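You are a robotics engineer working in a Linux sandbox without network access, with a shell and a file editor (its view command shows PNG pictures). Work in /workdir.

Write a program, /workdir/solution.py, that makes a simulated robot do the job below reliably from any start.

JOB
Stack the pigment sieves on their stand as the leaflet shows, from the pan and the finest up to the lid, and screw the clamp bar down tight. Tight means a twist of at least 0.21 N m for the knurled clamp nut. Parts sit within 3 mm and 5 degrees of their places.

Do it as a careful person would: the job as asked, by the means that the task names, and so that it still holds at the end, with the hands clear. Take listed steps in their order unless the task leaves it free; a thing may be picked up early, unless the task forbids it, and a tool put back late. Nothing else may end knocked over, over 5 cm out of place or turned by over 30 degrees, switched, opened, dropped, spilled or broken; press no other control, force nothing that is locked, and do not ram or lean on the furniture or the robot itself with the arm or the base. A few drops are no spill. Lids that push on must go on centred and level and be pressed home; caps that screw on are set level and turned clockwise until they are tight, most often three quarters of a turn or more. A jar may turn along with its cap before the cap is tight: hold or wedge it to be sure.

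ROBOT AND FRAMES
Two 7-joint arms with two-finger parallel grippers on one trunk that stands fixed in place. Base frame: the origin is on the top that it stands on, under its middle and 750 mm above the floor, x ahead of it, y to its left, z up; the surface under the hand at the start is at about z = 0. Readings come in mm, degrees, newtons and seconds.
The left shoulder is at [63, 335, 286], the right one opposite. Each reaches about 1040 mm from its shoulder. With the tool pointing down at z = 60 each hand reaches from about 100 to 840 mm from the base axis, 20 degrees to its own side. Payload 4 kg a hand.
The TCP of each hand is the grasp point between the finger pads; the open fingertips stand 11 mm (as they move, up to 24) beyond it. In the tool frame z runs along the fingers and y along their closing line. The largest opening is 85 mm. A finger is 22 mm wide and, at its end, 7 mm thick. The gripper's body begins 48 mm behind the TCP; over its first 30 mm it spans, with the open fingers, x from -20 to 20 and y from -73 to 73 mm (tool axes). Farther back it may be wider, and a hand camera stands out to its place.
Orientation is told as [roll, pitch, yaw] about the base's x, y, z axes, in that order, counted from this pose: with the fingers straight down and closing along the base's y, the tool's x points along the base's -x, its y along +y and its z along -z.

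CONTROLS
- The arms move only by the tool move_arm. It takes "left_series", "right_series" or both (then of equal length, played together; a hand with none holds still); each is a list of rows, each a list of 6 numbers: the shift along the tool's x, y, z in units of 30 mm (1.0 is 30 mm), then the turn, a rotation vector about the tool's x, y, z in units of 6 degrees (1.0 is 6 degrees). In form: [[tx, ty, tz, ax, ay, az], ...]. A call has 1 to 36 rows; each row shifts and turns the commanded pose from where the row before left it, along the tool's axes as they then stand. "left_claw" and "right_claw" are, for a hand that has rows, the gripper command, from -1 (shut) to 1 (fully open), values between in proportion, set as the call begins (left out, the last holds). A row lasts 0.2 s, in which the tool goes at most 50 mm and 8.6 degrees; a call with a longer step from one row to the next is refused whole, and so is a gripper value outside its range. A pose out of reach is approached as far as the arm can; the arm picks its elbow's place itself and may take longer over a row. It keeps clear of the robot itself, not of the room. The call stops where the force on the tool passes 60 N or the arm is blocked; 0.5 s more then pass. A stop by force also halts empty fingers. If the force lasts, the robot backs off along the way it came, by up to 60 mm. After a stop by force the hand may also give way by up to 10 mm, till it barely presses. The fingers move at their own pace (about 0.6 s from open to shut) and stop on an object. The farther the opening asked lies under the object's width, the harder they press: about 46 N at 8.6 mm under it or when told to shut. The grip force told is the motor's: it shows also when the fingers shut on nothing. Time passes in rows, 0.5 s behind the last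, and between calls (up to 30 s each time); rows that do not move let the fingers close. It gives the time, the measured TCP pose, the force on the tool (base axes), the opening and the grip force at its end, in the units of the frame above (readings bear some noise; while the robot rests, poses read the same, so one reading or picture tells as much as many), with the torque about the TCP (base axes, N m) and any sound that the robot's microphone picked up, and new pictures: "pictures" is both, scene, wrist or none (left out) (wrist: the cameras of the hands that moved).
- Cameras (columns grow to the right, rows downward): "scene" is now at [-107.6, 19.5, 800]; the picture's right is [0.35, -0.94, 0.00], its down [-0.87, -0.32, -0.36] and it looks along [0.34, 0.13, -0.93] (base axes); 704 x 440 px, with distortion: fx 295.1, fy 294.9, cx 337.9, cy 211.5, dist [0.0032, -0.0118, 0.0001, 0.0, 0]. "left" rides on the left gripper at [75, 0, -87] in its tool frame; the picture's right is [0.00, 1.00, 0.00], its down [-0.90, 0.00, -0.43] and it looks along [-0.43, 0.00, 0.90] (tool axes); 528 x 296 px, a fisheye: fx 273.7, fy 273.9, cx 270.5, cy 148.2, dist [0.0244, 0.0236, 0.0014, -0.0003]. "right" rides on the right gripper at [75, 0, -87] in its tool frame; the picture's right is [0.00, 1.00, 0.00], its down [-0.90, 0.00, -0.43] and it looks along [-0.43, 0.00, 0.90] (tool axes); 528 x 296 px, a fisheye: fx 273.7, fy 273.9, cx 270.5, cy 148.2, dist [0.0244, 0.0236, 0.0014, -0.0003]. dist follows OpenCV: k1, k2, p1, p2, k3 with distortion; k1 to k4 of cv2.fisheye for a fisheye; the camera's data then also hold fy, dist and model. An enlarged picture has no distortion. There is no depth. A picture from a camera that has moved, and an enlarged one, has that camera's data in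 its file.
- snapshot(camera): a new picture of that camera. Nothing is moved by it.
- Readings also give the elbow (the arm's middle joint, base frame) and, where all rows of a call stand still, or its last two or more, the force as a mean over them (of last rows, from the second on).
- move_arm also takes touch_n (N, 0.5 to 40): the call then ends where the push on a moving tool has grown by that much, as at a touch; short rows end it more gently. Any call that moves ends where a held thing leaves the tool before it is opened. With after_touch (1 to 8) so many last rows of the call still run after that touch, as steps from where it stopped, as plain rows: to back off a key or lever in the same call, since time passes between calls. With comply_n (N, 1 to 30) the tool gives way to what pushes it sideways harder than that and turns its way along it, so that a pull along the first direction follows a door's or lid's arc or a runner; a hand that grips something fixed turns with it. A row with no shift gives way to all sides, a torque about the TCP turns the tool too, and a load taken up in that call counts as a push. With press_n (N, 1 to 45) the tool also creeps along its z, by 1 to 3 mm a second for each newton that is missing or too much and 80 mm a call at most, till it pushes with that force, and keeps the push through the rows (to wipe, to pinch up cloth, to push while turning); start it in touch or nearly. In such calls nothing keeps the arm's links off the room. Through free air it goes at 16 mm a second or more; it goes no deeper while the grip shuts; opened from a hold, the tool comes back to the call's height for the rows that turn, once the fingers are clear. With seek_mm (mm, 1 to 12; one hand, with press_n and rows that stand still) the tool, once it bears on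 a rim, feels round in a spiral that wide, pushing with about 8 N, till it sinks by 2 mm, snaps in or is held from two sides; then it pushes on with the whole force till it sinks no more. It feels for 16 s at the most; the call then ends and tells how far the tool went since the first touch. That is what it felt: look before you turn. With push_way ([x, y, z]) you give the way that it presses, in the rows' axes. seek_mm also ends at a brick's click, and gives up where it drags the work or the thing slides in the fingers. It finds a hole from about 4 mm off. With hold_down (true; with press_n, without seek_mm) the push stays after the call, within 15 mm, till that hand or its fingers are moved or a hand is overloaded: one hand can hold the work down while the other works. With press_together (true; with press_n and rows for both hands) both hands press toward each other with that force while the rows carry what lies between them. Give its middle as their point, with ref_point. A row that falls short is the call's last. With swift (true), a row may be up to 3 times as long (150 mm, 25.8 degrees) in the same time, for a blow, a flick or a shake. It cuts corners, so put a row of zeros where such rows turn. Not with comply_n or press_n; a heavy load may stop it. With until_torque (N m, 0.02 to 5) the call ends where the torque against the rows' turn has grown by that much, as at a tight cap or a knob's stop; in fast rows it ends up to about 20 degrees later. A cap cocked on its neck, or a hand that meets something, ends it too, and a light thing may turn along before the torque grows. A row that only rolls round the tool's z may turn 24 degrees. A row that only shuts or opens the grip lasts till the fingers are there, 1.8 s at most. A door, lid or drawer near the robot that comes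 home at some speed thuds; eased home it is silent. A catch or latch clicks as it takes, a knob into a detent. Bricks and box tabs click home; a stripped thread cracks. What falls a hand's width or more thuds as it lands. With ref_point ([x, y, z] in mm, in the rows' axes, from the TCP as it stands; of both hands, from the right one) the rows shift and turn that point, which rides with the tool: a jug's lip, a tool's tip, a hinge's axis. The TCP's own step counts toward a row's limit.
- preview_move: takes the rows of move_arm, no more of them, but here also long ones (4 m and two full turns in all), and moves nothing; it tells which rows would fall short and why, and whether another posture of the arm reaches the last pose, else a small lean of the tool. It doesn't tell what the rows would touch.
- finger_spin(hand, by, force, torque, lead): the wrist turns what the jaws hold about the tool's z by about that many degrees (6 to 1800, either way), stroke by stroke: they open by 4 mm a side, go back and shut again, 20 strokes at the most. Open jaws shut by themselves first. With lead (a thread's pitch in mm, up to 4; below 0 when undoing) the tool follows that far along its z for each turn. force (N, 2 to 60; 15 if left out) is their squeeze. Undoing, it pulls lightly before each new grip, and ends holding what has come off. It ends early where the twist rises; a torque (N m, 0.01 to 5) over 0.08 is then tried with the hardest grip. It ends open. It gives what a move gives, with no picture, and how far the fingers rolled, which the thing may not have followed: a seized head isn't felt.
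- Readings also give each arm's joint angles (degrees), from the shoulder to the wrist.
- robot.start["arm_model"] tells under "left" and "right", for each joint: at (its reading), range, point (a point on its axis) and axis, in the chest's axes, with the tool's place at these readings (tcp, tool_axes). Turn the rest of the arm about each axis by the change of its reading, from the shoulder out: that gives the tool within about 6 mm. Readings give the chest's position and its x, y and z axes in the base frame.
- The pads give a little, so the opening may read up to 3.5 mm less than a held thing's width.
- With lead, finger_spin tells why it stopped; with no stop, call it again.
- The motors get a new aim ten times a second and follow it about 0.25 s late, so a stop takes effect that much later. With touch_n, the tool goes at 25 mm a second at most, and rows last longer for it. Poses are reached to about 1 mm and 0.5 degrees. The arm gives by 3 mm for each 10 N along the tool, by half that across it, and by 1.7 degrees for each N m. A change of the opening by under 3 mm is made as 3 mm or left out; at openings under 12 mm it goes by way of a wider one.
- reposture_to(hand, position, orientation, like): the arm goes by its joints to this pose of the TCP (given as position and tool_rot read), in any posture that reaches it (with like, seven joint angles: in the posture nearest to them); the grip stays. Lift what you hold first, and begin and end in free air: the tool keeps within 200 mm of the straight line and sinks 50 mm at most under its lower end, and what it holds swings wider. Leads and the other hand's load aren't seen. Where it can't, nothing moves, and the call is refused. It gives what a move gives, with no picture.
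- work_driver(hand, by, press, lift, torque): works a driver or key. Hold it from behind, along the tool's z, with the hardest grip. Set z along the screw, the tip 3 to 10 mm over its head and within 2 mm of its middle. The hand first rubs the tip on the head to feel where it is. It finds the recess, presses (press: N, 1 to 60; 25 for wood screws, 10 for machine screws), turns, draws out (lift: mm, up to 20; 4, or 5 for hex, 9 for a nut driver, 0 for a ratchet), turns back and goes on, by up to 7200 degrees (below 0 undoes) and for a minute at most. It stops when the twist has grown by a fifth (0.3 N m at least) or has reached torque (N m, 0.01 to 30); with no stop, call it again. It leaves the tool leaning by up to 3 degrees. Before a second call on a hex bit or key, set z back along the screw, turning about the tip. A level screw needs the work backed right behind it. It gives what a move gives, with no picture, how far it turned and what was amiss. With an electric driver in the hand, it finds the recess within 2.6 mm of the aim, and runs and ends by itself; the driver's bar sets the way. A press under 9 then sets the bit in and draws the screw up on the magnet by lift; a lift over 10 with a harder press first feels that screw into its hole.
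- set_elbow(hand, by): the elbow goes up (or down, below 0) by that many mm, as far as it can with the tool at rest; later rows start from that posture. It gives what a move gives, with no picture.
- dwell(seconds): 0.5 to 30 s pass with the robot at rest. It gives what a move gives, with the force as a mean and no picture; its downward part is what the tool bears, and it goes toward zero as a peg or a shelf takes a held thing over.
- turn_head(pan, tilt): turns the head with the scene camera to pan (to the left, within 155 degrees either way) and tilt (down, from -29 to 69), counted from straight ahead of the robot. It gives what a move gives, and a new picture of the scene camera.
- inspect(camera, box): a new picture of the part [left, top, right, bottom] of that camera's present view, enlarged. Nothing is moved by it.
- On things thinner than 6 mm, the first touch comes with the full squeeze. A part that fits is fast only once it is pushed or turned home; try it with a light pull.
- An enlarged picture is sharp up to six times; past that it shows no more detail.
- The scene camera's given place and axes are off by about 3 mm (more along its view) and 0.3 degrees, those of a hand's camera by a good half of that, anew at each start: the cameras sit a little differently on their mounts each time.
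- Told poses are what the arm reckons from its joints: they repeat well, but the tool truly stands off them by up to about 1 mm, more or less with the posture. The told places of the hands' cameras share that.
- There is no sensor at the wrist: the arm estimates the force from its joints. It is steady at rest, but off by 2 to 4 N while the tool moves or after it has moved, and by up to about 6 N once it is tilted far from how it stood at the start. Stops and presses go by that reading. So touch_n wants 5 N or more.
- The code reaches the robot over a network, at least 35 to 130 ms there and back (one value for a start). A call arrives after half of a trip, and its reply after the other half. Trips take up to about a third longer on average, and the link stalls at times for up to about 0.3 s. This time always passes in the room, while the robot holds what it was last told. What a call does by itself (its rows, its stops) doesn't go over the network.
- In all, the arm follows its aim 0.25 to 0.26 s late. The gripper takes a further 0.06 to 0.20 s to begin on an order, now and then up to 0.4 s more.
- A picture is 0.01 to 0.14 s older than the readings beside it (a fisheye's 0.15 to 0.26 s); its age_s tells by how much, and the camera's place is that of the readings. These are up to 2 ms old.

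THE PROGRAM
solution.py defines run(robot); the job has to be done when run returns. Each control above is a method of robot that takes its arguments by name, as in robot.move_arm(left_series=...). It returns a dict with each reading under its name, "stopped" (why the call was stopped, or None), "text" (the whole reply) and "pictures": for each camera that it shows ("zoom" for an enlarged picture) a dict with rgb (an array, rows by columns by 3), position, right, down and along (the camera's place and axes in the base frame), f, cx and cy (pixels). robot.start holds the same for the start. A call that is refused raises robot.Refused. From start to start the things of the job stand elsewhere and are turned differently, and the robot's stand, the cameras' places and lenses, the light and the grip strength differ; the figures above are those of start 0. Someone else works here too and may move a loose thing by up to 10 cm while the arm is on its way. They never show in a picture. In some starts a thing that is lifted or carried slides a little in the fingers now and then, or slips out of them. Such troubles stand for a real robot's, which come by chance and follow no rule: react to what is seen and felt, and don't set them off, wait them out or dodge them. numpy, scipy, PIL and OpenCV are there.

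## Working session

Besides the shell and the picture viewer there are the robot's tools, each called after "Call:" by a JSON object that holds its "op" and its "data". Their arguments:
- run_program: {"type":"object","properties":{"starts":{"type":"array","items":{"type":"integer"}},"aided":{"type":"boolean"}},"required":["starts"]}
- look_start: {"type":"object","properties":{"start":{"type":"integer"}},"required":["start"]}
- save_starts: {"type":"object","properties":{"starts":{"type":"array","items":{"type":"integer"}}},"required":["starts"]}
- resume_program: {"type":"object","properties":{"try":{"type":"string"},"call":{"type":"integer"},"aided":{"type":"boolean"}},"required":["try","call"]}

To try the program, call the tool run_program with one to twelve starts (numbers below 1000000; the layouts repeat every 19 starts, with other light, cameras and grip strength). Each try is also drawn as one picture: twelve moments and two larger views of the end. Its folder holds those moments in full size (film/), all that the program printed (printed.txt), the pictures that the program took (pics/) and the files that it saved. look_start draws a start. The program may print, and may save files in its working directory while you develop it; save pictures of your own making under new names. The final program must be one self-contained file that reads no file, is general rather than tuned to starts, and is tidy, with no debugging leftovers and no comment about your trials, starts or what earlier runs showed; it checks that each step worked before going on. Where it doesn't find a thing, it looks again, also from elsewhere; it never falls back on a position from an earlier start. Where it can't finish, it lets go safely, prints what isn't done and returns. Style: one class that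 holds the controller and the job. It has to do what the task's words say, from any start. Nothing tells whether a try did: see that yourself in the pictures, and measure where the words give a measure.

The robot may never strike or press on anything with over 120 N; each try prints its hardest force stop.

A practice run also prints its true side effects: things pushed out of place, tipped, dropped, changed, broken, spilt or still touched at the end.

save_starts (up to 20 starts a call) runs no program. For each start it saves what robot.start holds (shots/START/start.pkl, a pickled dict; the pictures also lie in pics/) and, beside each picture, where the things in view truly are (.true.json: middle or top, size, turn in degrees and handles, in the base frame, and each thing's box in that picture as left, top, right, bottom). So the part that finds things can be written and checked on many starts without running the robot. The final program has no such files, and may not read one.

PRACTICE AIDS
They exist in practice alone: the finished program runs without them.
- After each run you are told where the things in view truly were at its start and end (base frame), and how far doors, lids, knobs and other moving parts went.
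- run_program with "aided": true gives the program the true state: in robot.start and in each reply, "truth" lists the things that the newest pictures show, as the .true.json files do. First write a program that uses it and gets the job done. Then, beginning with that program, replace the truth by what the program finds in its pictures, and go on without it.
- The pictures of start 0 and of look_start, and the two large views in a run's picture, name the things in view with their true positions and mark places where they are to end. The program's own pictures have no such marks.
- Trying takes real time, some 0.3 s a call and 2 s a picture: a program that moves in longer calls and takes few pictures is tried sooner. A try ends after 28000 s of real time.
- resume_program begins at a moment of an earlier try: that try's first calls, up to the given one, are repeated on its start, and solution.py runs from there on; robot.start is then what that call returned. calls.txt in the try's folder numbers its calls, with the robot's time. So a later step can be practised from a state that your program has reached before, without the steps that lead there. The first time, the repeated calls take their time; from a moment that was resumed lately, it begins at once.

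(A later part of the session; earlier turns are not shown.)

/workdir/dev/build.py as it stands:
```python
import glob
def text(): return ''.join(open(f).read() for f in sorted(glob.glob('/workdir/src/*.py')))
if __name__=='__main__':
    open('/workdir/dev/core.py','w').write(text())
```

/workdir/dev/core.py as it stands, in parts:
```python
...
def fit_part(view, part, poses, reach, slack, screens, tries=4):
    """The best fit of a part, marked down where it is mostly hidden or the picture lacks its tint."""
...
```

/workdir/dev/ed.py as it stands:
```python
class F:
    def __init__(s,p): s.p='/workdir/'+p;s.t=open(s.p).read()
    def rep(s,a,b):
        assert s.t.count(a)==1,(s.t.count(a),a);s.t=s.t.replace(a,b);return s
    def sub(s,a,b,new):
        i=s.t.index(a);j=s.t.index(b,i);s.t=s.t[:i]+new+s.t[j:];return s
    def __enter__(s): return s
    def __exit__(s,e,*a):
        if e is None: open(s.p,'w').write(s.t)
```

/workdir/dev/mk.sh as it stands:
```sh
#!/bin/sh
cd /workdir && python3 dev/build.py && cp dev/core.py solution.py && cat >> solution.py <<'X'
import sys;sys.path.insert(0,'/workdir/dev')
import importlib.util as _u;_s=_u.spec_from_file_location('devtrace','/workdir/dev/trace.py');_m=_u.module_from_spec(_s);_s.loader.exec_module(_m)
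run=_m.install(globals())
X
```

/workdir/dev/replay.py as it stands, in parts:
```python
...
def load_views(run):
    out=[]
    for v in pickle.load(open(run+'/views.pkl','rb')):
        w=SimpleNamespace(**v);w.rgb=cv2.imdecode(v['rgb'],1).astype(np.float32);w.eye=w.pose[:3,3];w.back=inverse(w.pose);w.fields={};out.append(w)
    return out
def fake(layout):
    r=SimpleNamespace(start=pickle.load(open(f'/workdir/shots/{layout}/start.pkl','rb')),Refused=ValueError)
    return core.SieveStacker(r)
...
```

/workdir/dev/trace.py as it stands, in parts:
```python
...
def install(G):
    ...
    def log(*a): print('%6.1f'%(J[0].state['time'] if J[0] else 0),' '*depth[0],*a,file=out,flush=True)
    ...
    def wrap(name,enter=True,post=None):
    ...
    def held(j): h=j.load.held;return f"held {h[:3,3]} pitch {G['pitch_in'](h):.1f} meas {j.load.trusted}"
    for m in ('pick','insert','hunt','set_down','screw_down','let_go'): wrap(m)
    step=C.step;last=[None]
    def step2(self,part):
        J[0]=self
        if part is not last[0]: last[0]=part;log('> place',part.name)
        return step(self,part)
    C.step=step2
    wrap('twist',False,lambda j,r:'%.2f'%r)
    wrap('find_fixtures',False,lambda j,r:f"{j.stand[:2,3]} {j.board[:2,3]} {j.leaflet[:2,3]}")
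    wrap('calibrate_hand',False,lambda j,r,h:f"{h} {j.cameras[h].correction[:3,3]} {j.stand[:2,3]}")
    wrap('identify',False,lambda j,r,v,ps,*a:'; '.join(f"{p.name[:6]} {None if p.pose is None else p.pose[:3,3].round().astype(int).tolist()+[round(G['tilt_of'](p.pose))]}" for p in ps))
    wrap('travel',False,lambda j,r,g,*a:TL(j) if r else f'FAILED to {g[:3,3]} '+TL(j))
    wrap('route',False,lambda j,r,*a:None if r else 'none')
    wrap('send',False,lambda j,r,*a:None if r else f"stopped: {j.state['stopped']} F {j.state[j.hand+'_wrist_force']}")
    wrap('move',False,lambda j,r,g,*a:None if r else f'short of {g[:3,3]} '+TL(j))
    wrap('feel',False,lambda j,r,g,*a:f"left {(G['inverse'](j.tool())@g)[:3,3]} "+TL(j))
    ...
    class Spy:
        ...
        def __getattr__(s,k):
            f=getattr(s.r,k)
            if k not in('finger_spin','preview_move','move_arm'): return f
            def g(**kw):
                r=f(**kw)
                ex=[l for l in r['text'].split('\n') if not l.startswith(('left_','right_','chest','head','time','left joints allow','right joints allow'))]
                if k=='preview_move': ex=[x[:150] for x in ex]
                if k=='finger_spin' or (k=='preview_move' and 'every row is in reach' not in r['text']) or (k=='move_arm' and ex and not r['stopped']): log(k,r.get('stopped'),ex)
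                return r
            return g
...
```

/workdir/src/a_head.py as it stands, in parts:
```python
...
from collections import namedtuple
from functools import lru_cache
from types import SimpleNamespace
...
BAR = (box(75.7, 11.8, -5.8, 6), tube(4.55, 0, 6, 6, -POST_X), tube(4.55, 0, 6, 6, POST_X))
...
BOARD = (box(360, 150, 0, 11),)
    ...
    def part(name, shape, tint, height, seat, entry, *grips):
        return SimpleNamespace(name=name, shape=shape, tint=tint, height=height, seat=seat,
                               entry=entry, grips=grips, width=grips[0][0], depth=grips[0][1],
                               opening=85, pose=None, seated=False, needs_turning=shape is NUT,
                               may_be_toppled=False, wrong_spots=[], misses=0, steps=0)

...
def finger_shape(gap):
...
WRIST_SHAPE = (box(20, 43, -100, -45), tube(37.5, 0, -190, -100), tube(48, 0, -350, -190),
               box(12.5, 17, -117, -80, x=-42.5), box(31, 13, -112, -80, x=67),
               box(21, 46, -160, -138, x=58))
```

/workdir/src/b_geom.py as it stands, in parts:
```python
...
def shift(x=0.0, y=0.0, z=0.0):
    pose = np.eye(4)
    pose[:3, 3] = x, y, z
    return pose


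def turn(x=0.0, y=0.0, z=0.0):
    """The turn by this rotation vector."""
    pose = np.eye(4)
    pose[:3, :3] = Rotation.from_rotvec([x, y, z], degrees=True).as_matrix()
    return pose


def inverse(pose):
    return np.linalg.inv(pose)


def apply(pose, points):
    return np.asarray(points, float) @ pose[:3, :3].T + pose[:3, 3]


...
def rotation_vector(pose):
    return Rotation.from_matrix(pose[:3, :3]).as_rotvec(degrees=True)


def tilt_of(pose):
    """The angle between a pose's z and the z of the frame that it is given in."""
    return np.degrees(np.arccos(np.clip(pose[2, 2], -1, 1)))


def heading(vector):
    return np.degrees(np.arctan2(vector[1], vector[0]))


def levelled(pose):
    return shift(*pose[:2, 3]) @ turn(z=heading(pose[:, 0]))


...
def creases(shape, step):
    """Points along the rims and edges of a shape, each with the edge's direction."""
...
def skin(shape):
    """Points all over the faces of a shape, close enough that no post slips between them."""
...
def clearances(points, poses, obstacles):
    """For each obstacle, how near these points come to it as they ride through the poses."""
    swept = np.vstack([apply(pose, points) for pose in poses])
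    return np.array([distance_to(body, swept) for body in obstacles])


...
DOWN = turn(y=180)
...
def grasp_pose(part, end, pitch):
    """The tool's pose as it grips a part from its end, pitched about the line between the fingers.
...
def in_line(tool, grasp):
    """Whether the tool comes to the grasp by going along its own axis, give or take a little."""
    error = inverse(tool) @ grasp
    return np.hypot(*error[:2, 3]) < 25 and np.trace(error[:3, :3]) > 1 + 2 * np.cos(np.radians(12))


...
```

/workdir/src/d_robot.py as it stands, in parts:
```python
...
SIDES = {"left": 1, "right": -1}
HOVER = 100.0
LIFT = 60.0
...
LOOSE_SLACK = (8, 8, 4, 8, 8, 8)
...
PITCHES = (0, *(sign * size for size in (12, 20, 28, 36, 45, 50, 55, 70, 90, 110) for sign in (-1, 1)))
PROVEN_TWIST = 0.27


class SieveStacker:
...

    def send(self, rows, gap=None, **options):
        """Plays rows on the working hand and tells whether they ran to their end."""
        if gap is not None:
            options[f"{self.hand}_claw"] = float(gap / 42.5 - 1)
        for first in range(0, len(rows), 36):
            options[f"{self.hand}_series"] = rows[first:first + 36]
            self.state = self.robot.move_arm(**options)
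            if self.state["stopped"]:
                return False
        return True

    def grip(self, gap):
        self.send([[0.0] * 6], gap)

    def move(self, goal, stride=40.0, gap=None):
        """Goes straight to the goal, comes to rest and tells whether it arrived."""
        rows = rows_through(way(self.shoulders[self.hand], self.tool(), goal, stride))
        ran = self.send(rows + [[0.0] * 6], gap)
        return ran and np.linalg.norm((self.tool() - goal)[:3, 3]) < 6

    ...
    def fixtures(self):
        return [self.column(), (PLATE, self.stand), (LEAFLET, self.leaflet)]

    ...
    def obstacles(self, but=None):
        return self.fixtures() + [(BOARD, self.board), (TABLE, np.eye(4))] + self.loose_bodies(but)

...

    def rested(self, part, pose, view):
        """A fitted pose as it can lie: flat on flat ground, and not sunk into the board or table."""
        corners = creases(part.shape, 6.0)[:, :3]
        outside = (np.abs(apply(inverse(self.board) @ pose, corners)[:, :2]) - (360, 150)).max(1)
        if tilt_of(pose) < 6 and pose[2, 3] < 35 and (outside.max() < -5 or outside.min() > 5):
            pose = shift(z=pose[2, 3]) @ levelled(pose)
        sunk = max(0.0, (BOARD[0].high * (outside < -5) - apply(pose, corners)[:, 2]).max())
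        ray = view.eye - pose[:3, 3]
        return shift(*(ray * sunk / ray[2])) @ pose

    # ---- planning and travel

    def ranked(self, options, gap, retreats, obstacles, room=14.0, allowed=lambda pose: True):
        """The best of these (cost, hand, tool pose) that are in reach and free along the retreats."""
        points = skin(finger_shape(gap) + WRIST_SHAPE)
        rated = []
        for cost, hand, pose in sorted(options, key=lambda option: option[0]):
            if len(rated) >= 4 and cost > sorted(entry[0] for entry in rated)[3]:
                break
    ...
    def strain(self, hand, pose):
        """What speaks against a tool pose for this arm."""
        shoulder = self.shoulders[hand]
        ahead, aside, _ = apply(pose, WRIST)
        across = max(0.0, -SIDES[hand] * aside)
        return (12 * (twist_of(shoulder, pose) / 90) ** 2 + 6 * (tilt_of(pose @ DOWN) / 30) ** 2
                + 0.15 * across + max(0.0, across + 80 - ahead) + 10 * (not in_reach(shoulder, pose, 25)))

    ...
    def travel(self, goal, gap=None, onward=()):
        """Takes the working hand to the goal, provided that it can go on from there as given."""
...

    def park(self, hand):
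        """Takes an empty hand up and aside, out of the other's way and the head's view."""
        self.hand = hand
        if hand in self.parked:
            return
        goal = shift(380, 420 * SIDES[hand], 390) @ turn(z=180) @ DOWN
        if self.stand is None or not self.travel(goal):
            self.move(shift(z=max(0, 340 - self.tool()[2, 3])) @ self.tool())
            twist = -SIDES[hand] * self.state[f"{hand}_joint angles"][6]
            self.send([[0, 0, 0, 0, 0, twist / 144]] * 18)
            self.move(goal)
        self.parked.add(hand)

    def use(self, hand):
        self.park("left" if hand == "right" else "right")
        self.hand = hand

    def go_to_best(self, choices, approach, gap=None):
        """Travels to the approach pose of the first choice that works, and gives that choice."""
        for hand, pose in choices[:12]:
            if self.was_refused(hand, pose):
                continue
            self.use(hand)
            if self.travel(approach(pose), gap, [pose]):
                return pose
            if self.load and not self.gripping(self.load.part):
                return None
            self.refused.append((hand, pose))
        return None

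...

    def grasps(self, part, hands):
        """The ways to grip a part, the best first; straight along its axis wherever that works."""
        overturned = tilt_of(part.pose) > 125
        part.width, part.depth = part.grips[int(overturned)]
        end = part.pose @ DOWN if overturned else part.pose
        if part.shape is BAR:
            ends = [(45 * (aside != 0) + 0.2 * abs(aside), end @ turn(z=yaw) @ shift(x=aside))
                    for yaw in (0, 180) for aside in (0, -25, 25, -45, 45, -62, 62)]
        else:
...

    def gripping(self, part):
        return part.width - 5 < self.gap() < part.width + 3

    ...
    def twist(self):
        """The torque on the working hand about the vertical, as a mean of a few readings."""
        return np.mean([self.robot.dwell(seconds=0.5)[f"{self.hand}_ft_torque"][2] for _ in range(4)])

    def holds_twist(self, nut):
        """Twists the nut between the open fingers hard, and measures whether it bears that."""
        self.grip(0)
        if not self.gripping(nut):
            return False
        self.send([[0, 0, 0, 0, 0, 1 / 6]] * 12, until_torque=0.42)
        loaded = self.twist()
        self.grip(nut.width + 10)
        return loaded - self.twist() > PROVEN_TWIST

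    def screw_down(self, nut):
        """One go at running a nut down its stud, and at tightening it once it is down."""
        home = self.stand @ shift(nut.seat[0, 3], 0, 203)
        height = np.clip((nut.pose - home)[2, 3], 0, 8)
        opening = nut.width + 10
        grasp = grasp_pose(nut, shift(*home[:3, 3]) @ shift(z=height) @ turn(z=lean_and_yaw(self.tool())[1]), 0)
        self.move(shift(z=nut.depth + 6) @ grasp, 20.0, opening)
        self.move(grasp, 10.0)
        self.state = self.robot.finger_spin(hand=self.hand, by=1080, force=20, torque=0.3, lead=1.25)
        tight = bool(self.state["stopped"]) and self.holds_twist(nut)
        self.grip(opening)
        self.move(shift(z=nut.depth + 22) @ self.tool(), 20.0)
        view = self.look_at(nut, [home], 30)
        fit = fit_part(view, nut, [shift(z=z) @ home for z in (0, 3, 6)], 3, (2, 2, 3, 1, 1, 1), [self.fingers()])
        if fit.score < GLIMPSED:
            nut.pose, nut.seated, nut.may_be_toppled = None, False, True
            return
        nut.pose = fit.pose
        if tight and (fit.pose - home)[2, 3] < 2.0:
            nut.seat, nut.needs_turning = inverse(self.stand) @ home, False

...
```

```bash
cd /workdir && for s in 55 47; do grep -E "calibrate_hand (left|right)|> place|check_seat (True|False)|  measure_seat \[|feel left.* [5-8]\.[0-9]\] |check_hold held" runs/019_start$s/trace.txt | cut -c1-130 | head -64; echo; done
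```

```text
  50.2  calibrate_hand left [ 2.1  0.5 -0.5] [519.8 -50.9] (0.6s)
  65.6  calibrate_hand right [ 0.6 -1.   0.1] [520.7 -49.5] (0.6s)
  65.6  > place pan
  81.7   check_hold held [-0.6 -0.2 23.2] pitch -0.2 meas True (0.2s)
  88.4   check_hold held [-0.8 -0.4 22.9] pitch 0.1 meas True (0.1s)
  88.4   measure_seat [-1.4 -1.1] (0.1s)
  96.3    measure_seat [-1.2 -1.3] (0.0s)
  96.3   check_seat True [-1.7  0.6  0. ] tilt 0.1 (0.3s)
  96.3  > place blue 45 um sieve
 115.0   check_hold held [ 0.9 -0.5 20.6] pitch -0.5 meas True (0.2s)
 122.2   check_hold held [ 0.6 -0.3 20.8] pitch -0.8 meas True (0.1s)
 122.2   measure_seat [-0.2 -0.1] (0.1s)
 127.8   feel left [-0.2  0.3  5.9] r [519.9 -50.2  85.4] lean 1 tw 10 gap 54.0 J [35, 43, 7, 86, -7, 50, 16] (0.0s)
 130.2    measure_seat [-0.2 -0.3] (0.1s)
 130.2   check_seat True [ 0.  -0.1  0. ] tilt 0.3 (0.3s)
 130.2  > place green 63 um sieve
 148.4   check_hold held [ 0.6 -0.6 21.1] pitch -0.5 meas True (0.2s)
 154.3   check_hold held [ 0.7 -0.4 21.1] pitch -0.7 meas True (0.1s)
 154.3   measure_seat [-0.9 -1.4] (0.1s)
 158.1   feel left [-0.9 -0.4  6.4] l [519.  -51.5 108.1] lean 1 tw -2 gap 53.5 J [24, 53, -35, 69, 30, 66, -16] (0.0s)
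 160.2    measure_seat [-0.9 -1.2] (0.1s)
 160.2   check_seat True [-2.   0.7  0.4] tilt 0.8 (0.3s)
 160.2  > place yellow 90 um sieve
 178.1   check_hold held [ 0. -0. 21.] pitch -0.7 meas True (0.2s)
 184.5   check_hold held [ 0.3 -0.2 21.1] pitch -0.9 meas True (0.1s)
 184.5   measure_seat [-0.1 -0.3] (0.1s)
 192.5    measure_seat [ 0.3 -0.1] (0.1s)
 192.5   check_seat True [-0.  -0.5 -0.1] tilt 0.7 (0.4s)
 192.5  > place orange 125 um sieve
 228.1   check_hold held [-0.  -0.3 21.6] pitch -0.1 meas True (0.1s)
 234.9   check_hold held [-0.4 -0.3 21.4] pitch -0.3 meas True (0.1s)
 234.9   measure_seat [-0.7 -1.4] (0.1s)
 239.1   feel left [-1.1 -0.4  6.4] l [520.5 -52.3 152.3] lean 0 tw -2 gap 54.0 J [24, 51, -33, 64, 26, 72, -14] (0.0s)
 241.2    measure_seat [-0.3 -1.1] (0.1s)
 241.2   check_seat True [-2.  -0.   0.9] tilt 0.5 (0.4s)
 241.2  > place red 180 um sieve
 260.1   check_hold held [ 0.5  0.1 22.3] pitch 0.0 meas True (0.1s)
 268.1   check_hold held [ 1.2 -0.3 22.2] pitch -0.2 meas True (0.1s)
 268.1   measure_seat [ 0.7 -0.4] (0.1s)
 273.7   feel left [ 0.4 -0.7  6.1] r [520.6 -51.8 174.6] lean 1 tw 2 gap 53.2 J [30, 37, -1, 79, 0, 64, 2] (0.0s)
 275.9    measure_seat [ 0.3 -0.9] (0.1s)
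 275.9   check_seat True [-1.8 -0.8 -0. ] tilt 0.4 (0.4s)
 275.9  > place lid
 290.1   check_hold held [-0.8 -0.4 26.2] pitch 0.3 meas True (0.1s)
 296.1   check_hold held [-0.7 -0.3 25.5] pitch 0.2 meas True (0.1s)
 296.1   measure_seat [ 0.3 -1. ] (0.2s)
 300.2   feel left [-0.6 -0.2  6.2] r [522.5 -50.3 197. ] lean 0 tw -2 gap 23.6 J [31, 36, 0, 76, 0, 68, -1] (0.0s)
 302.4    measure_seat [ 0.2 -0.9] (0.2s)
 302.4   check_seat True [-1.  -1.  -0.4] tilt 0.5 (0.5s)
 302.4  > place clamp bar
 316.4   check_hold held [-45.1  -0.3  21.9] pitch 1.9 meas True (0.1s)
 323.5   check_hold held [-44.5  -0.3  24.6] pitch 4.5 meas True (0.1s)
 339.9   check_hold held [-0.2 -0.1 23.1] pitch -0.2 meas True (0.2s)
 346.1   check_hold held [-0.  -0.1 23.1] pitch -0.4 meas True (0.1s)
 346.1   measure_seat [ 0.2 -0. ] (0.2s)
 353.9   feel left [-0.8  0.1  5.7] r [521.  -48.9 212.8] lean 0 tw 58 gap 24.0 J [22, 37, -17, 74, 10, 70, 51] (0.0s)
 356.1    measure_seat [ 0.3 -0.3] (0.2s)
 356.1   check_seat True [ 0.7 -0.5 -1.6] tilt 1.7 (0.3s)
 356.1  > place first clamp nut
 374.0   check_hold held [-0.6  0.7 22.3] pitch -0.4 meas True (0.1s)
 380.9   check_hold held [ 2.3 -0.3 24.7] pitch 3.1 meas True (0.1s)
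 380.9   measure_seat [-0.4 -0.3] (0.2s)
 385.8   feel left [-0.3 -1.1  6.5] l [ 518.9 -110.6  235.2] lean 3 tw -2 gap 26.8 J [37, 56, -28, 33, 23, 97, -6] (0.0s)
 388.0    measure_seat [ 0.  -0.6] (0.3s)

  53.0  calibrate_hand left [-0.3 -1.8 -0.5] [520.4  -0.3] (0.6s)
  68.1  calibrate_hand right [ 0.5  0.4 -0.7] [519.7  -0.3] (0.6s)
  68.1  > place pan
  84.2   check_hold held [ 1.3  0.5 22.6] pitch 0.5 meas True (0.2s)
  90.1   check_hold held [ 1.8  0.5 22.5] pitch 0.7 meas True (0.1s)
  90.1   measure_seat [0.6 0.4] (0.1s)
  96.0   feel left [0.1 0.1 6.2] l [519.3   1.3  63.5] lean 1 tw 6 gap 53.2 J [15, 56, -41, 77, 38, 61, -32] (0.0s)
  98.0    measure_seat [0.8 0.4] (0.0s)
  98.0   check_seat True [ 0.4 -0.7  0.4] tilt 0.0 (0.3s)
  98.0  > place blue 45 um sieve
 115.4   check_hold held [-0.1 -0.4 22.5] pitch -0.8 meas True (0.2s)
 122.5   check_hold held [-0.2 -0.3 22.2] pitch -0.9 meas True (0.1s)
 122.5   measure_seat [-0.5  0.2] (0.1s)
 128.4   feel left [0.1 0.1 6.6] r [519.1  -0.5  87.5] lean 1 tw 10 gap 53.2 J [28, 47, -14, 79, 12, 55, 2] (0.0s)
 130.7    measure_seat [-0.4  0.4] (0.0s)
 130.7   check_seat True [0.3 1.  0.3] tilt 0.5 (0.3s)
 130.7  > place green 63 um sieve
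 147.9   check_hold held [-3.6  0.3 24.7] pitch -12.0 meas True (0.2s)
 149.9   check_hold held [-3.2  0.2 24.4] pitch -12.0 meas True (0.2s)
 153.7   feel left [-1.6 -0.   8.5] l [602.6 298.5  49.8] lean 12 tw 4 gap 53.2 J [-15, 47, -30, 98, 43, 34, -39] (0.0s)
 167.3   check_hold held [-0.9  0.5 22. ] pitch -0.7 meas True (0.2s)
 174.0   check_hold held [-0.3  0.5 21.9] pitch -0.7 meas True (0.1s)
 174.0   measure_seat [0.2 0.5] (0.1s)
 178.8   feel left [-0.2  0.   6.9] l [520.4   0.5 109.4] lean 1 tw -6 gap 53.2 J [16, 51, -40, 77, 34, 63, -17] (0.0s)
 180.9    measure_seat [0.5 0.4] (0.1s)
 180.9   check_seat True [ 0.6 -0.3  0.7] tilt 0.8 (0.3s)
 180.9  > place yellow 90 um sieve
 198.7   check_hold held [-0.4 -0.3 22.2] pitch -0.6 meas True (0.2s)
 204.3   check_hold held [-0.2 -0.4 22.1] pitch -0.7 meas True (0.1s)
 204.3   measure_seat [-0.8  0.3] (0.1s)
 210.2   feel left [-0.4 -0.6  6.4] r [519.6  -0.4 131. ] lean 1 tw 5 gap 54.0 J [30, 44, -11, 76, 9, 60, 0] (0.0s)
 212.2    measure_seat [-0.4  0.4] (0.1s)
 212.2   check_seat True [ 0.1 -0.1  0.7] tilt 0.4 (0.4s)
 212.2  > place orange 125 um sieve
 230.5   check_hold held [-5.1  0.4 24.3] pitch -20.9 meas True (0.2s)
 233.1   check_hold held [-5.1  0.6 24.1] pitch -20.7 meas True (0.2s)
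 236.6   feel left [-3.9  0.3  7.8] l [521.7 178.9  49.7] lean 21 tw -1 gap 54.0 J [12, 36, -8, 120, 50, 5, -47] (0.0s)
 250.5   check_hold held [ 1.   0.7 22.5] pitch -0.4 meas True (0.2s)
 256.2   check_hold held [ 1.   0.3 22.2] pitch -0.6 meas True (0.1s)
 256.2   measure_seat [0.6 1.2] (0.1s)
 261.9   feel left [-0.8 -0.4  7.2] l [519.8   1.1 153.8] lean 1 tw -6 gap 54.0 J [19, 46, -33, 74, 25, 67, -11] (0.0s)
 264.0    measure_seat [0.8 0.2] (0.1s)
 264.0   check_seat True [ 0.1 -0.9  1.3] tilt 0.5 (0.4s)
 264.0  > place red 180 um sieve
 281.5   check_hold held [-1.2 -0.7 22.5] pitch -0.4 meas True (0.2s)
 288.0   check_hold held [-1.  -0.6 22.6] pitch -0.4 meas True (0.1s)
 288.0   measure_seat [-0.4  0.7] (0.1s)
 293.3   feel left [0.3 0.1 6.7] r [520.    0.4 175.6] lean 1 tw 2 gap 54.0 J [30, 41, -9, 72, 6, 67, -2] (0.0s)
 295.4    measure_seat [0.  0.4] (0.1s)
 295.4   check_seat True [0.5 0.4 1.2] tilt 0.3 (0.4s)
 295.4  > place lid
 309.7   check_hold held [ 0.  -0.1 26.9] pitch 0.3 meas True (0.2s)
 315.6   check_hold held [ 0.  -0.3 26.7] pitch 0.1 meas True (0.1s)
 315.6   measure_seat [-0.7  0.4] (0.2s)
 319.5   feel left [-0.8  0.1  6.3] r [519.9   0.3 198.3] lean 0 tw -2 gap 24.0 J [31, 40, -8, 69, 5, 71, -5] (0.0s)
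 321.6    measure_seat [-0.1  0.5] (0.2s)
 321.6   check_seat True [ 0.8 -0.2 -0.1] tilt 0.1 (0.5s)
 321.6  > place clamp bar
 335.8   check_hold held [-1.2 -0.5 22.4] pitch 0.1 meas True (0.2s)
 340.6   check_hold held [-1.4 -0.6 22.2] pitch 0.4 meas True (0.1s)
 340.6   measure_seat [-0.7  0.4] (0.2s)
 350.5    measure_seat [-0.1  0.2] (0.2s)
 350.5   check_seat True [ 0.4  0.1 -0.1] tilt 0.3 (0.3s)
 350.5  > place first clamp nut
```

```bash
cd /workdir && grep -E "travel|> place" runs/019_start56/trace.txt | cut -c1-170 | head -30; awk '/place clamp bar/{f=1} f' runs/019_start40/trace.txt | cut -c1-200 | head -32
```

```text
  49.0   travel l [325.5  53.  269.2] lean 0 tw -80 gap 85.0 J [30, 14, -20, 99, 5, 68, 76] (0.0s)
  54.5   travel l [326.4  53.4 269.7] lean 0 tw 80 gap 85.0 J [50, 12, 5, 100, -1, 68, -78] (0.0s)
  57.7   travel l [325.9  53.1 269.2] lean 1 tw 0 gap 85.0 J [40, 13, -7, 99, 2, 69, -1] (0.0s)
  60.7   travel l [380.4 421.2 388.2] lean 0 tw -15 gap 85.0 J [5, 2, 22, 90, -1, 88, 18] (0.0s)
  64.0   travel r [329.9  49.8 269.7] lean 0 tw -80 gap 85.0 J [96, 37, 73, 86, -36, 84, -47] (0.0s)
  69.5   travel r [330.1  49.9 269.5] lean 0 tw 80 gap 85.0 J [76, 25, 33, 85, -14, 74, 93] (0.0s)
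  72.7   travel r [329.6  49.4 269.1] lean 0 tw -0 gap 85.0 J [87, 29, 52, 86, -23, 77, 22] (0.0s)
  72.7  > place pan
  76.4   travel r [ 379.7 -420.5  390.8] lean 0 tw 15 gap 85.0 J [86, -12, 89, 90, 12, 90, 3] (0.0s)
  79.8   travel l [450.3  29.6 147.2] lean 0 tw -7 gap 70.3 J [38, 34, 1, 91, -1, 56, 8] (0.0s)
  95.2   travel l [330.2  50.5  82.5] lean 0 tw 17 gap 53.2 J [48, 30, 3, 116, -2, 35, -14] (0.1s)
 101.0  > place blue 45 um sieve
 109.2   travel l [241.1 470.  131.3] lean 27 tw 33 gap 70.3 J [-18, 31, 54, 126, -34, 68, 6] (0.2s)
 127.6   travel l [329.6  51.1 107. ] lean 0 tw 0 gap 53.5 J [49, 27, 5, 114, -3, 39, 4] (0.3s)
 135.4  > place green 63 um sieve
 140.4   travel l [381.1 419.8 390.6] lean 0 tw -14 gap 64.8 J [14, 2, 32, 89, -1, 89, 17] (0.2s)
 143.3   travel r [ 545.6 -245.4  137.7] lean 18 tw -9 gap 70.0 J [162, -58, 124, 71, 36, 89, -34] (0.0s)
 152.8   travel FAILED to [329.3  50.3 128. ] r [ 517.1 -247.9  102.9] lean 18 tw -9 gap 53.2 J [159, -58, 124, 81, 37, 82, -38] (0.3s)
 152.8   travel FAILED to [329.8  49.8 128.3] r [ 517.1 -247.9  102.9] lean 18 tw -9 gap 53.2 J [159, -58, 124, 81, 37, 82, -38] (0.4s)
 152.8   travel FAILED to [329.4  50.5 128.3] r [ 517.1 -247.9  102.9] lean 18 tw -9 gap 53.2 J [159, -58, 124, 81, 37, 82, -38] (0.4s)
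 152.8   travel FAILED to [329.7  50.8 128.3] r [ 517.1 -247.9  102.9] lean 18 tw -9 gap 53.2 J [159, -58, 124, 81, 37, 82, -38] (0.4s)
 152.8   travel FAILED to [330.   50.8 128.2] r [ 517.1 -247.9  102.9] lean 18 tw -9 gap 53.2 J [159, -58, 124, 81, 37, 82, -38] (0.4s)
 152.8   travel FAILED to [330.   49.8 128.2] r [ 517.1 -247.9  102.9] lean 18 tw -9 gap 53.2 J [159, -58, 124, 81, 37, 82, -38] (0.4s)
 158.6   travel r [ 445.9 -247.2  104.6] lean 1 tw 7 gap 53.2 J [148, -43, 117, 115, 50, 53, -38] (0.0s)
 165.5   travel r [ 446.5 -246.   146.8] lean 0 tw 7 gap 70.0 J [146, -40, 112, 112, 44, 60, -34] (0.0s)
 175.0   travel FAILED to [330.4  50.7 129.4] r [ 447.3 -246.8  108.8] lean 0 tw 7 gap 53.2 J [148, -43, 116, 114, 49, 54, -38] (0.3s)
 175.0   travel FAILED to [329.7  51.1 129.7] r [ 447.3 -246.8  108.8] lean 0 tw 7 gap 53.2 J [148, -43, 116, 114, 49, 54, -38] (0.4s)
 175.0   travel FAILED to [330.7  50.2 129.7] r [ 447.3 -246.8  108.8] lean 0 tw 7 gap 53.2 J [148, -43, 116, 114, 49, 54, -38] (0.3s)
 175.0   travel FAILED to [330.4  49.7 129.7] r [ 447.3 -246.8  108.8] lean 0 tw 7 gap 53.2 J [148, -43, 116, 114, 49, 54, -38] (0.4s)
 175.0   travel FAILED to [330.1  49.6 129.6] r [ 447.3 -246.8  108.8] lean 0 tw 7 gap 53.2 J [148, -43, 116, 114, 49, 54, -38] (0.4s)
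 342.9  > place clamp bar
 342.9  > pick clamp bar
 348.7   travel r [601.6  -0.5 247.1] lean 0 tw -2 gap 85.1 J [29, 50, -8, 41, 6, 89, -4] (0.0s)
 348.7   identify clamp  [602, 1, 17, 0] (6.9s)
 348.7  > pick clamp bar
 362.5   travel r [ 380.7 -419.6  391.7] lean 0 tw 15 gap 85.1 J [-9, 2, 7, 88, 0, 89, 16] (0.0s)
 366.0   travel l [602.1   1.6 245.8] lean 0 tw 2 gap 85.1 J [46, 54, 50, 42, -38, 95, 15] (0.0s)
 366.0   identify clamp  [602, -1, 22, 8] (4.9s)
 366.0  > pick clamp bar
 374.9   travel l [618.9  53.9 147.7] lean 8 tw -63 gap 40.3 J [38, 61, 38, 42, -31, 92, 77] (0.0s)
 374.9   fit#49 sight 0.83 [602.3  -0.1  21.2] tilt 4.0
 378.4   fit#50 sight 0.94 [601.6   1.8  14.9] tilt 1.3
 378.4  > pick clamp bar
 388.1   travel l [601.9   1.  246.3] lean 0 tw 2 gap 85.1 J [46, 54, 50, 42, -38, 96, 15] (0.1s)
 388.1   identify clamp  [602, 0, 22, 7] (5.7s)
 388.1  > pick clamp bar
 398.3   travel l [616.   55.  145.5] lean 7 tw -63 gap 39.7 J [39, 59, 40, 47, -32, 89, 79] (0.0s)
 398.3   fit#51 sight 0.82 [602.3   0.8  18.8] tilt 2.9
 398.3  > pick clamp bar
 407.4   travel l [602.    1.4 249.2] lean 0 tw 2 gap 84.8 J [47, 53, 51, 43, -39, 95, 15] (0.0s)
 407.4   identify clamp  [602, -1, 22, 10] (5.7s)
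 407.4  > pick clamp bar
 417.4   travel l [621.1  55.  145.7] lean 10 tw -64 gap 40.3 J [36, 62, 38, 39, -32, 95, 77] (0.0s)
 417.4   fit#52 sight 0.80 [602.9  -0.7  22.5] tilt 4.6
 417.4  > pick clamp bar
 425.6   travel l [380.2 419.8 390.1] lean 0 tw -15 gap 40.3 J [60, 5, 84, 90, -5, 89, 24] (0.3s)
 431.3   travel r [604.3 -63.  145.1] lean 0 tw 64 gap 40.3 J [18, 49, -16, 63, 13, 70, 57] (0.5s)
 431.3   fit#53 sight 0.94 [602.1  -0.8  13.8] tilt 3.0
 431.3  > pick clamp bar
 431.3  > hunt clamp bar
 442.0   travel r [ 380.1 -419.8  391.4] lean 0 tw 15 gap 40.3 J [-10, 2, 6, 89, 0, 89, 16] (0.2s)
 443.1   identify clamp  [609, 5, 17, 0] (6.4s)
```

```bash
cd /workdir/dev && python3 - <<'X'
from ed import F
with F('src/d_robot.py') as f:
    f.sub('    def rested(','    # ---- planning','''    def rested(self, part, pose, view):
        """A fitted pose, moved along the line of sight till it can rest on the board or table."""
        corners = apply(pose, creases(part.shape, 6.0)[:, :3])
        outside = (np.abs(apply(inverse(self.board), corners)[:, :2]) - (360, 150)).max(1)
        ground = BOARD[0].high * (outside < -5)
        rise = ground.max() + part.height / 2 - pose[2, 3]
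        if tilt_of(pose) < 12 and abs(rise) < 7 and (outside.max() < -5 or outside.min() > 5):
            pose = shift(z=pose[2, 3]) @ levelled(pose)
        else:
            rise = max(0.0, (ground - corners[:, 2]).max())
        ray = view.eye - pose[:3, 3]
        return shift(*(ray * rise / ray[2])) @ pose

''')
    f.sub('    def park(','    def go_to_best','''    def park(self, hand):
        """Takes a hand up and aside, out of the other's way and the head's view, with its elbow up."""
        self.hand = hand
        if hand in self.parked:
            return
        goal = shift(510, 430 * SIDES[hand], 390) @ turn(z=180) @ DOWN
        if self.stand is None or not self.travel(goal):
            self.move(shift(z=max(0, 340 - self.tool()[2, 3])) @ self.tool())
            self.send([[0, 0, 0, 0, 0, -SIDES[hand] * self.joints()[6] / 144]] * 18)
            self.move(goal)
        self.parked.add(hand)
        if abs(self.joints()[2]) > 40:
            with suppress(self.robot.Refused):
                self.state = self.robot.reposture_to(hand=hand, position=self.state[f"{hand}_position"],
                                                     orientation=self.state[f"{hand}_tool_rot"], like=ELBOW_UP)

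    def use(self, hand):
        """Makes a hand the working one, with the other out of its way and its own arm not wound up."""
        self.park("left" if hand == "right" else "right")
        self.hand = hand
        if abs(self.joints()[2]) > 85:
            self.park(hand)

''')
    f.rep('''    def send(self''','''    def joints(self):
        return self.state[f"{self.hand}_joint angles"]

    def send(self''')
    f.rep("PROVEN_TWIST = 0.27\n","ELBOW_UP = [-10, 20, 0, 70, 0, 90, 10]\nPROVEN_TWIST = 0.3\n")
    f.sub('    def grasps(','    def gripping','''    def grasp_options(self, part, hands):
        """The conceivable grasps of a part with their costs; those along its axis are the cheapest."""
        overturned, tool = tilt_of(part.pose) > 125, self.tool()
        end = part.pose @ DOWN if overturned else part.pose
        if part.shape is BAR:
            ends = [(45 * (aside != 0) + 0.2 * abs(aside), end @ turn(z=yaw) @ shift(x=aside))
                    for yaw in (0, 180) for aside in (0, -25, 25, -45, 45, -62, 62)]
        else:
            present = heading((inverse(end) @ tool)[:, 1]) - 90
            yaws = [present, *(heading(end[2, :2]) + np.arange(0, 360, 15))]
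            ends = [(0, end @ turn(z=yaw)) for yaw in yaws]
        for pitch in PITCHES:
            if overturned and part.shape is not BAR:
                awkward = 3 * abs(abs(pitch) - 55)
            else:
                awkward = 40 * (pitch != 0) + 0.6 * abs(pitch)
            for cost, end in ends:
                pose = grasp_pose(part, end, pitch)
                if tilt_of(pose @ DOWN) < 57 and (abs(pitch) <= 55 or tilt_of(end) > 55):
                    staying = 15 * part.misses * in_line(tool, pose)
                    for hand in hands:
                        yield (cost + awkward + self.strain(hand, pose) + 30 * abs(pose[2, 1])
                               - staying * (hand == self.hand), hand, pose)

    def grasps(self, part, hands):
        """The ways to grip a part, the best first; where room is short, a narrow or shallow grip."""
        def retreats(pose):
            return [pose @ shift(z=-back) for back in (0, 25, 60, HOVER)] + [shift(z=LIFT) @ pose]

        part.width, depth = part.grips[int(tilt_of(part.pose) > 125)]
        for spare, part.depth in ((16, depth), (8, depth), (7, 0.6 * depth)):
            part.opening = part.width + spare
            choices = self.ranked(self.grasp_options(part, hands), part.opening, retreats, self.obstacles())
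            if choices:
                break
        return choices

''')
    f.sub('    def holds_twist(','    def screw_down','''    def holds_twist(self, nut):
        """Twists the nut between the open fingers on by degrees, till it is felt to bear enough."""
        self.grip(0)
        slack = self.twist()
        for _ in range(8):
            if self.gripping(nut) and self.send([[0, 0, 0, 0, 0, 0.25]]) and self.twist() - slack > PROVEN_TWIST:
                return True
        return False

''')
with F('src/a_head.py') as f:
    f.rep("from functools import","from contextlib import suppress\nfrom functools import")
with F('dev/trace.py') as f:
    f.rep("    wrap('twist',","    wrap('park',False,lambda j,r,h:None if abs(j.joints()[2])<40 else f'wound up {j.joints()}')\n    wrap('twist',")
    f.rep("if k not in('finger_spin','preview_move','move_arm')","if k not in('finger_spin','preview_move','move_arm','reposture_to')")
    f.rep("""                r=f(**kw)
""","""                if k=='reposture_to': log('DEV reposture');log('from',J[0].joints())
                r=f(**kw)
                if k=='reposture_to': log('to',r[J[0].hand+'_joint angles'],r[J[0].hand+'_position'])
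""")
X
cd .. && sh dev/mk.sh && cd dev && python3 - <<'X'
from replay import *
V=load_views('../runs/019_start40')
j=fake(2)
v=[v for v in V if v.n==50][0]
j.stand,j.board,j.leaflet=v.stand,v.board,v.leaflet
print(v.stand[:2])
for p in j.parts[:7]: p.seated=True
bar=j.parts[7];j.hand='left'
for n in (49,50,51,52,53):
    v=[v for v in V if v.n==n and v.cam!='scene'][-1]
    j.tool=lambda h=None: v.tool
    bar.pose=shift(602,1,17)@turn(z=90)
    fit=fit_part(v,bar,[bar.pose],22,LOOSE_SLACK,[*j.fixtures(),(finger_shape(v.gap),v.tool)],6)
    bar.pose=j.rested(bar,fit.pose,v)
    print(n,fit.score,fit.pose[:3,3],bar.pose[:3,3],rotation_vector(inverse(turn(z=90))@bar.pose))
    t=time.time()
    for h,g in j.grasps(bar,SIDES)[:3]:
        pts=skin(finger_shape(bar.opening)+WRIST_SHAPE)
        print('   ',h,g[:3,3],round(tilt_of(g@DOWN)),bar.opening,bar.depth,clearances(pts,[g @ shift(z=-back) for back in (0, 25, 60, HOVER)] + [shift(z=LIFT) @ g],j.obstacles()),j.strain(h,g))
    print(time.time()-t)
X
```

```text
[[  0.    -1.     0.   520.31]
 [  1.     0.     0.    -0.26]]
49 0.8262056786154506 [600.95   2.64  12.71] [601.49   2.07  17.  ] [0.   0.   0.55]
    right [602.08 -59.93  42.43] 0 31 5.1 [  6.76   1.44 273.36   7.44  18.44   3.7 ] 5.9942817479415655
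    right [601.92 -42.93  42.43] 0 31 5.1 [  4.72   1.44 272.69   7.44  18.44   3.7 ] 5.729676214960342
    left [602.08 -59.93  42.43] 0 31 5.1 [  6.76   1.44 273.36   7.44  18.44   3.7 ] 13.199598269129783
4.897981882095337
50 0.9405322846821744 [601.59   1.84  14.76] [601.57   1.36  17.  ] [0.   0.   0.48]
    right [602.09 -60.64  42.43] 0 31 5.1 [  6.58   1.44 273.39   7.44  18.44   3.7 ] 5.9910125668286085
    right [601.95 -43.64  42.43] 0 31 5.1 [  5.31   1.44 272.75   7.44  18.44   3.7 ] 5.726385189869861
    left [601.2   46.36  42.43] 0 31 5.1 [  4.66   1.44 269.33   7.44  18.44   3.7 ] 5.584273272583832
4.820983409881592
51 0.8332227358081503 [601.31   2.06  12.8 ] [601.74   1.54  17.  ] [0.   0.   0.31]
    right [602.07 -60.46  42.43] 0 31 5.1 [  6.69   1.44 273.41   7.44  18.44   3.7 ] 5.956797046011129
    left [601.49  46.54  42.43] 0 31 5.1 [  5.     1.44 269.66   7.44  18.44   3.7 ] 5.619610225996644
    right [601.98 -43.46  42.43] 0 31 5.1 [  4.98   1.44 272.81   7.44  18.44   3.7 ] 5.693397058948893
4.804553985595703
52 0.9311116569848777 [600.16   3.84  10.1 ] [601.2    2.95  17.  ] [0.   0.   0.46]
    right [601.7  -59.05  42.43] 0 31 5.1 [  6.37   1.44 272.96   7.44  18.44   3.7 ] 5.959180872127753
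    left [600.84  47.95  42.43] 0 31 5.1 [  4.43   1.44 268.93   7.44  18.44   3.7 ] 5.608713758695983
    left [601.7  -59.05  42.43] 0 31 5.1 [  6.37   1.44 272.96   7.44  18.44   3.7 ] 13.089039319556642
4.863101482391357
53 0.9355726255418558 [602.23  -0.92  12.89] [602.22  -0.68  17.  ] [0.   0.   0.38]
    right [602.52 -45.68  42.43] 0 31 5.1 [  6.61   1.44 273.4    7.44  18.44   3.7 ] 5.744513920222655
    right [602.63 -62.68  42.43] 0 31 5.1 [  6.72   1.44 274.02   7.44  18.44   3.7 ] 6.009988269211977
    left [601.92  44.32  42.43] 0 31 5.1 [  5.53   1.44 270.14   7.44  18.44   3.7 ] 5.576794632472377
4.953307867050171
```

```bash
cd /workdir && head -1 runs/019_start40/trace.txt; cat > dev/drop.py <<'X'
# dev hook: lets parts fall at random moments of the carry; nuts are not run down
import random
rng=random.Random(cfg.get('seed',0)+int(abs(robot.start['left_position'][0])*10+abs(robot.start['right_position'][1])*1000))
for p in j.parts:
    p.needs_turning=False
    p.drop_at=rng.randint(2,26) if rng.random()<cfg.get('p',0.7) else None
_send=j.send
def send(rows,gap=None,**o):
    p=j.load and j.load.part
    if p and p.drop_at is not None and not o and gap is None:
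        if p.drop_at>=len(rows): p.drop_at-=len(rows)
        else:
            k=p.drop_at;p.drop_at=None
            if k: _send(rows[:k])
            log('DEV drop z%.0f'%(j.tool()@j.load.held)[2,3]);log('drop at',(j.tool()@j.load.held)[:3,3])
            _send((rows[k:]+[[0.]*6]*2)[:2],p.width+14);_send([[0.]*6]*2);_send([[0.]*6],0)
            return False
    return _send(rows,gap,**o)
j.send=send
X
echo '{}' > dev/cfg.json; sh dev/mk.sh
```

```text
   0.0  /workdir/runs/019_start40
```

Call:
{"op": "run_program", "data": {"starts": [40,47,56,19]}}

```text
start 40: the program ran to its end; ended at 1439 s after 813 calls; force stops 0; side effects: none; picture: runs/020_start40/film.png
truly, at the start (base frame, mm): steel pan middle [387.0, 191.0, 27.0], turned 138.0 degrees; blue test sieve middle [599.0, -251.0, 25.0], turned 1.0 degrees; green test sieve middle [413.0, 343.0, 25.0], turned 39.0 degrees; yellow test sieve middle [397.0, 74.0, 25.0], turned -55.0 degrees; orange test sieve middle [663.0, -91.0, 22.0], turned 91.0 degrees; red test sieve middle [594.0, -180.0, 25.0], turned -82.0 degrees; sieve lid middle [509.0, -367.0, 20.0], turned -169.0 degrees; clamp bar middle [602.0, 1.0, 17.0], turned -89.0 degrees; knurled clamp nut middle [494.0, 353.0, 18.0], turned -162.0 degrees; knurled clamp nut middle [596.0, 274.0, 18.0], turned -126.0 degrees; sieve stand middle [520.0, 0.0, 110.0], turned 90.0 degrees; pigment sieves work board middle [505.0, 0.0, 5.0], turned 90.0 degrees; pigment sieves leaflet middle [198.0, -54.0, 133.0], turned 88.0 degrees
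truly, at the end (base frame, mm): steel pan middle [521.0, 0.0, 41.0], turned 142.0 degrees; blue test sieve middle [520.0, 0.0, 65.0], turned -16.0 degrees; green test sieve middle [521.0, 0.0, 86.0], turned -3.0 degrees; yellow test sieve middle [521.0, 0.0, 108.0], turned -59.0 degrees; orange test sieve middle [521.0, 0.0, 130.0], turned 129.0 degrees; red test sieve middle [521.0, 0.0, 152.0], turned -63.0 degrees; sieve lid middle [520.0, 0.0, 171.0], turned -46.0 degrees; clamp bar middle [521.0, 1.0, 190.0], turned -91.0 degrees; knurled clamp nut middle [519.0, -60.0, 203.0], turned 130.0 degrees; knurled clamp nut middle [521.0, 60.0, 203.0], turned -169.0 degrees
The sieves are stacked and both clamp nuts are tight.

start 47: the program ran to its end; ended at 675 s after 359 calls; force stops 0; side effects: none; picture: runs/020_start47/film.png
truly, at the start (base frame, mm): steel pan middle [398.0, 106.0, 27.0], turned 6.0 degrees; blue test sieve middle [610.0, -305.0, 25.0], turned -103.0 degrees; green test sieve middle [666.0, 304.0, 21.0], turned 147.0 degrees; yellow test sieve middle [444.0, -129.0, 25.0], turned 11.0 degrees; orange test sieve middle [663.0, 97.0, 22.0], turned 152.0 degrees; red test sieve middle [519.0, -295.0, 25.0], turned -111.0 degrees; sieve lid middle [618.0, -202.0, 22.0], turned -121.0 degrees; clamp bar middle [648.0, -41.0, 17.0], turned 116.0 degrees; knurled clamp nut middle [630.0, 178.0, 18.0], turned -106.0 degrees; knurled clamp nut middle [340.0, 271.0, 14.0], turned -85.0 degrees; sieve stand middle [520.0, 0.0, 110.0], turned 90.0 degrees; pigment sieves work board middle [505.0, 0.0, 5.0], turned 90.0 degrees; pigment sieves leaflet middle [195.0, 40.0, 133.0], turned 90.0 degrees
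truly, at the end (base frame, mm): steel pan middle [520.0, -1.0, 41.0], turned 5.0 degrees; blue test sieve middle [520.0, -1.0, 65.0], turned -57.0 degrees; green test sieve middle [520.0, -1.0, 86.0], turned 101.0 degrees; yellow test sieve middle [520.0, 0.0, 108.0], turned 32.0 degrees; orange test sieve middle [520.0, 0.0, 130.0], turned 111.0 degrees; red test sieve middle [520.0, 0.0, 152.0], turned -74.0 degrees; sieve lid middle [520.0, 0.0, 171.0], turned -98.0 degrees; clamp bar middle [521.0, 0.0, 190.0], turned 89.0 degrees; knurled clamp nut middle [519.0, -61.0, 203.0], turned -144.0 degrees; knurled clamp nut middle [342.0, 271.0, 14.0], turned -85.0 degrees
Stopped: there is no room to set the second clamp nut down.
Not done: second clamp nut.

start 56: the program ran to its end; ended at 1067 s after 572 calls; force stops 0; side effects: none; picture: runs/020_start56/film.png
truly, at the start (base frame, mm): steel pan middle [451.0, 29.0, 27.0], turned -80.0 degrees; blue test sieve middle [244.0, 416.0, 23.0], turned 95.0 degrees; green test sieve middle [510.0, -248.0, 20.0], turned 166.0 degrees; yellow test sieve middle [329.0, -101.0, 25.0], turned -131.0 degrees; orange test sieve middle [186.0, -169.0, 22.0], turned -53.0 degrees; red test sieve middle [434.0, 311.0, 25.0], turned 85.0 degrees; sieve lid middle [230.0, 253.0, 22.0], turned 93.0 degrees; clamp bar middle [184.0, 102.0, 15.0], turned -119.0 degrees; knurled clamp nut middle [208.0, -60.0, 18.0], turned -155.0 degrees; knurled clamp nut middle [343.0, -261.0, 18.0], turned -1.0 degrees; sieve stand middle [330.0, 50.0, 110.0], turned -90.0 degrees; pigment sieves leaflet middle [656.0, 89.0, 133.0], turned -99.0 degrees; pigment sieves work board middle [345.0, 50.0, 5.0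], turned -90.0 degrees
truly, at the end (base frame, mm): steel pan middle [330.0, 50.0, 41.0], turned -85.0 degrees; blue test sieve middle [331.0, 50.0, 65.0], turned -43.0 degrees; green test sieve middle [331.0, 50.0, 86.0], turned -140.0 degrees; yellow test sieve middle [331.0, 50.0, 108.0], turned -109.0 degrees; orange test sieve middle [330.0, 50.0, 130.0], turned -68.0 degrees; red test sieve middle [330.0, 50.0, 152.0], turned 39.0 degrees; sieve lid middle [331.0, 49.0, 171.0], turned 70.0 degrees; clamp bar middle [331.0, 49.0, 190.0], turned -90.0 degrees; knurled clamp nut middle [330.0, -10.0, 203.0], turned 170.0 degrees; knurled clamp nut middle [331.0, 110.0, 203.0], turned 34.0 degrees; wet room sliding door middle [560.0, -773.0, 311.0], slid to 1060.0 (shut 0.0, open 1060.0)
truly, parts that move: wet room sliding door slides from 0 (shut) to 1060 (open) mm: 1060 at the start, 1060 to 1060 on the way, 1060 at the end
The sieves are stacked and both clamp nuts are tight.

start 19: the program ran to its end; ended at 746 s after 418 calls; force stops 0; side effects: none; picture: runs/020_start19/film.png
truly, at the start (base frame, mm): steel pan middle [440.0, -171.0, 27.0], turned -32.0 degrees; blue test sieve middle [299.0, 348.0, 25.0], turned 178.0 degrees; green test sieve middle [478.0, -305.0, 25.0], turned 174.0 degrees; yellow test sieve middle [333.0, 192.0, 25.0], turned 13.0 degrees; orange test sieve middle [259.0, -199.0, 25.0], turned -46.0 degrees; red test sieve middle [446.0, 295.0, 25.0], turned 177.0 degrees; sieve lid middle [234.0, 247.0, 22.0], turned -26.0 degrees; clamp bar middle [187.0, 92.0, 15.0], turned 140.0 degrees; knurled clamp nut middle [186.0, -254.0, 12.0], turned 93.0 degrees; knurled clamp nut middle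 [249.0, -306.0, 18.0], turned 135.0 degrees; pigment sieves leaflet middle [657.0, 17.0, 133.0], turned -103.0 degrees; sieve stand middle [330.0, 50.0, 110.0], turned -90.0 degrees; pigment sieves work board middle [345.0, 50.0, 5.0], turned -90.0 degrees
truly, at the end (base frame, mm): steel pan middle [330.0, 50.0, 41.0], turned -36.0 degrees; blue test sieve middle [330.0, 50.0, 65.0], turned 132.0 degrees; green test sieve middle [330.0, 50.0, 86.0], turned -137.0 degrees; yellow test sieve middle [330.0, 49.0, 108.0], turned 25.0 degrees; orange test sieve middle [331.0, 50.0, 130.0], turned -9.0 degrees; red test sieve middle [331.0, 50.0, 152.0], turned 131.0 degrees; sieve lid middle [332.0, 50.0, 171.0], turned -42.0 degrees; clamp bar middle [331.0, 49.0, 190.0], turned 90.0 degrees; knurled clamp nut middle [150.0, -243.0, 14.0], turned -40.0 degrees; knurled clamp nut middle [330.0, -10.0, 203.0], turned 165.0 degrees; wet room sliding door middle [560.0, -773.0, 311.0], slid to 1060.0 (shut 0.0, open 1060.0)
truly, parts that move: wet room sliding door slides from 0 (shut) to 1060 (open) mm: 1060 at the start, 1060 to 1060 on the way, 1060 at the end
Stopped: there is no room to set the second clamp nut down.
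Not done: second clamp nut.
```

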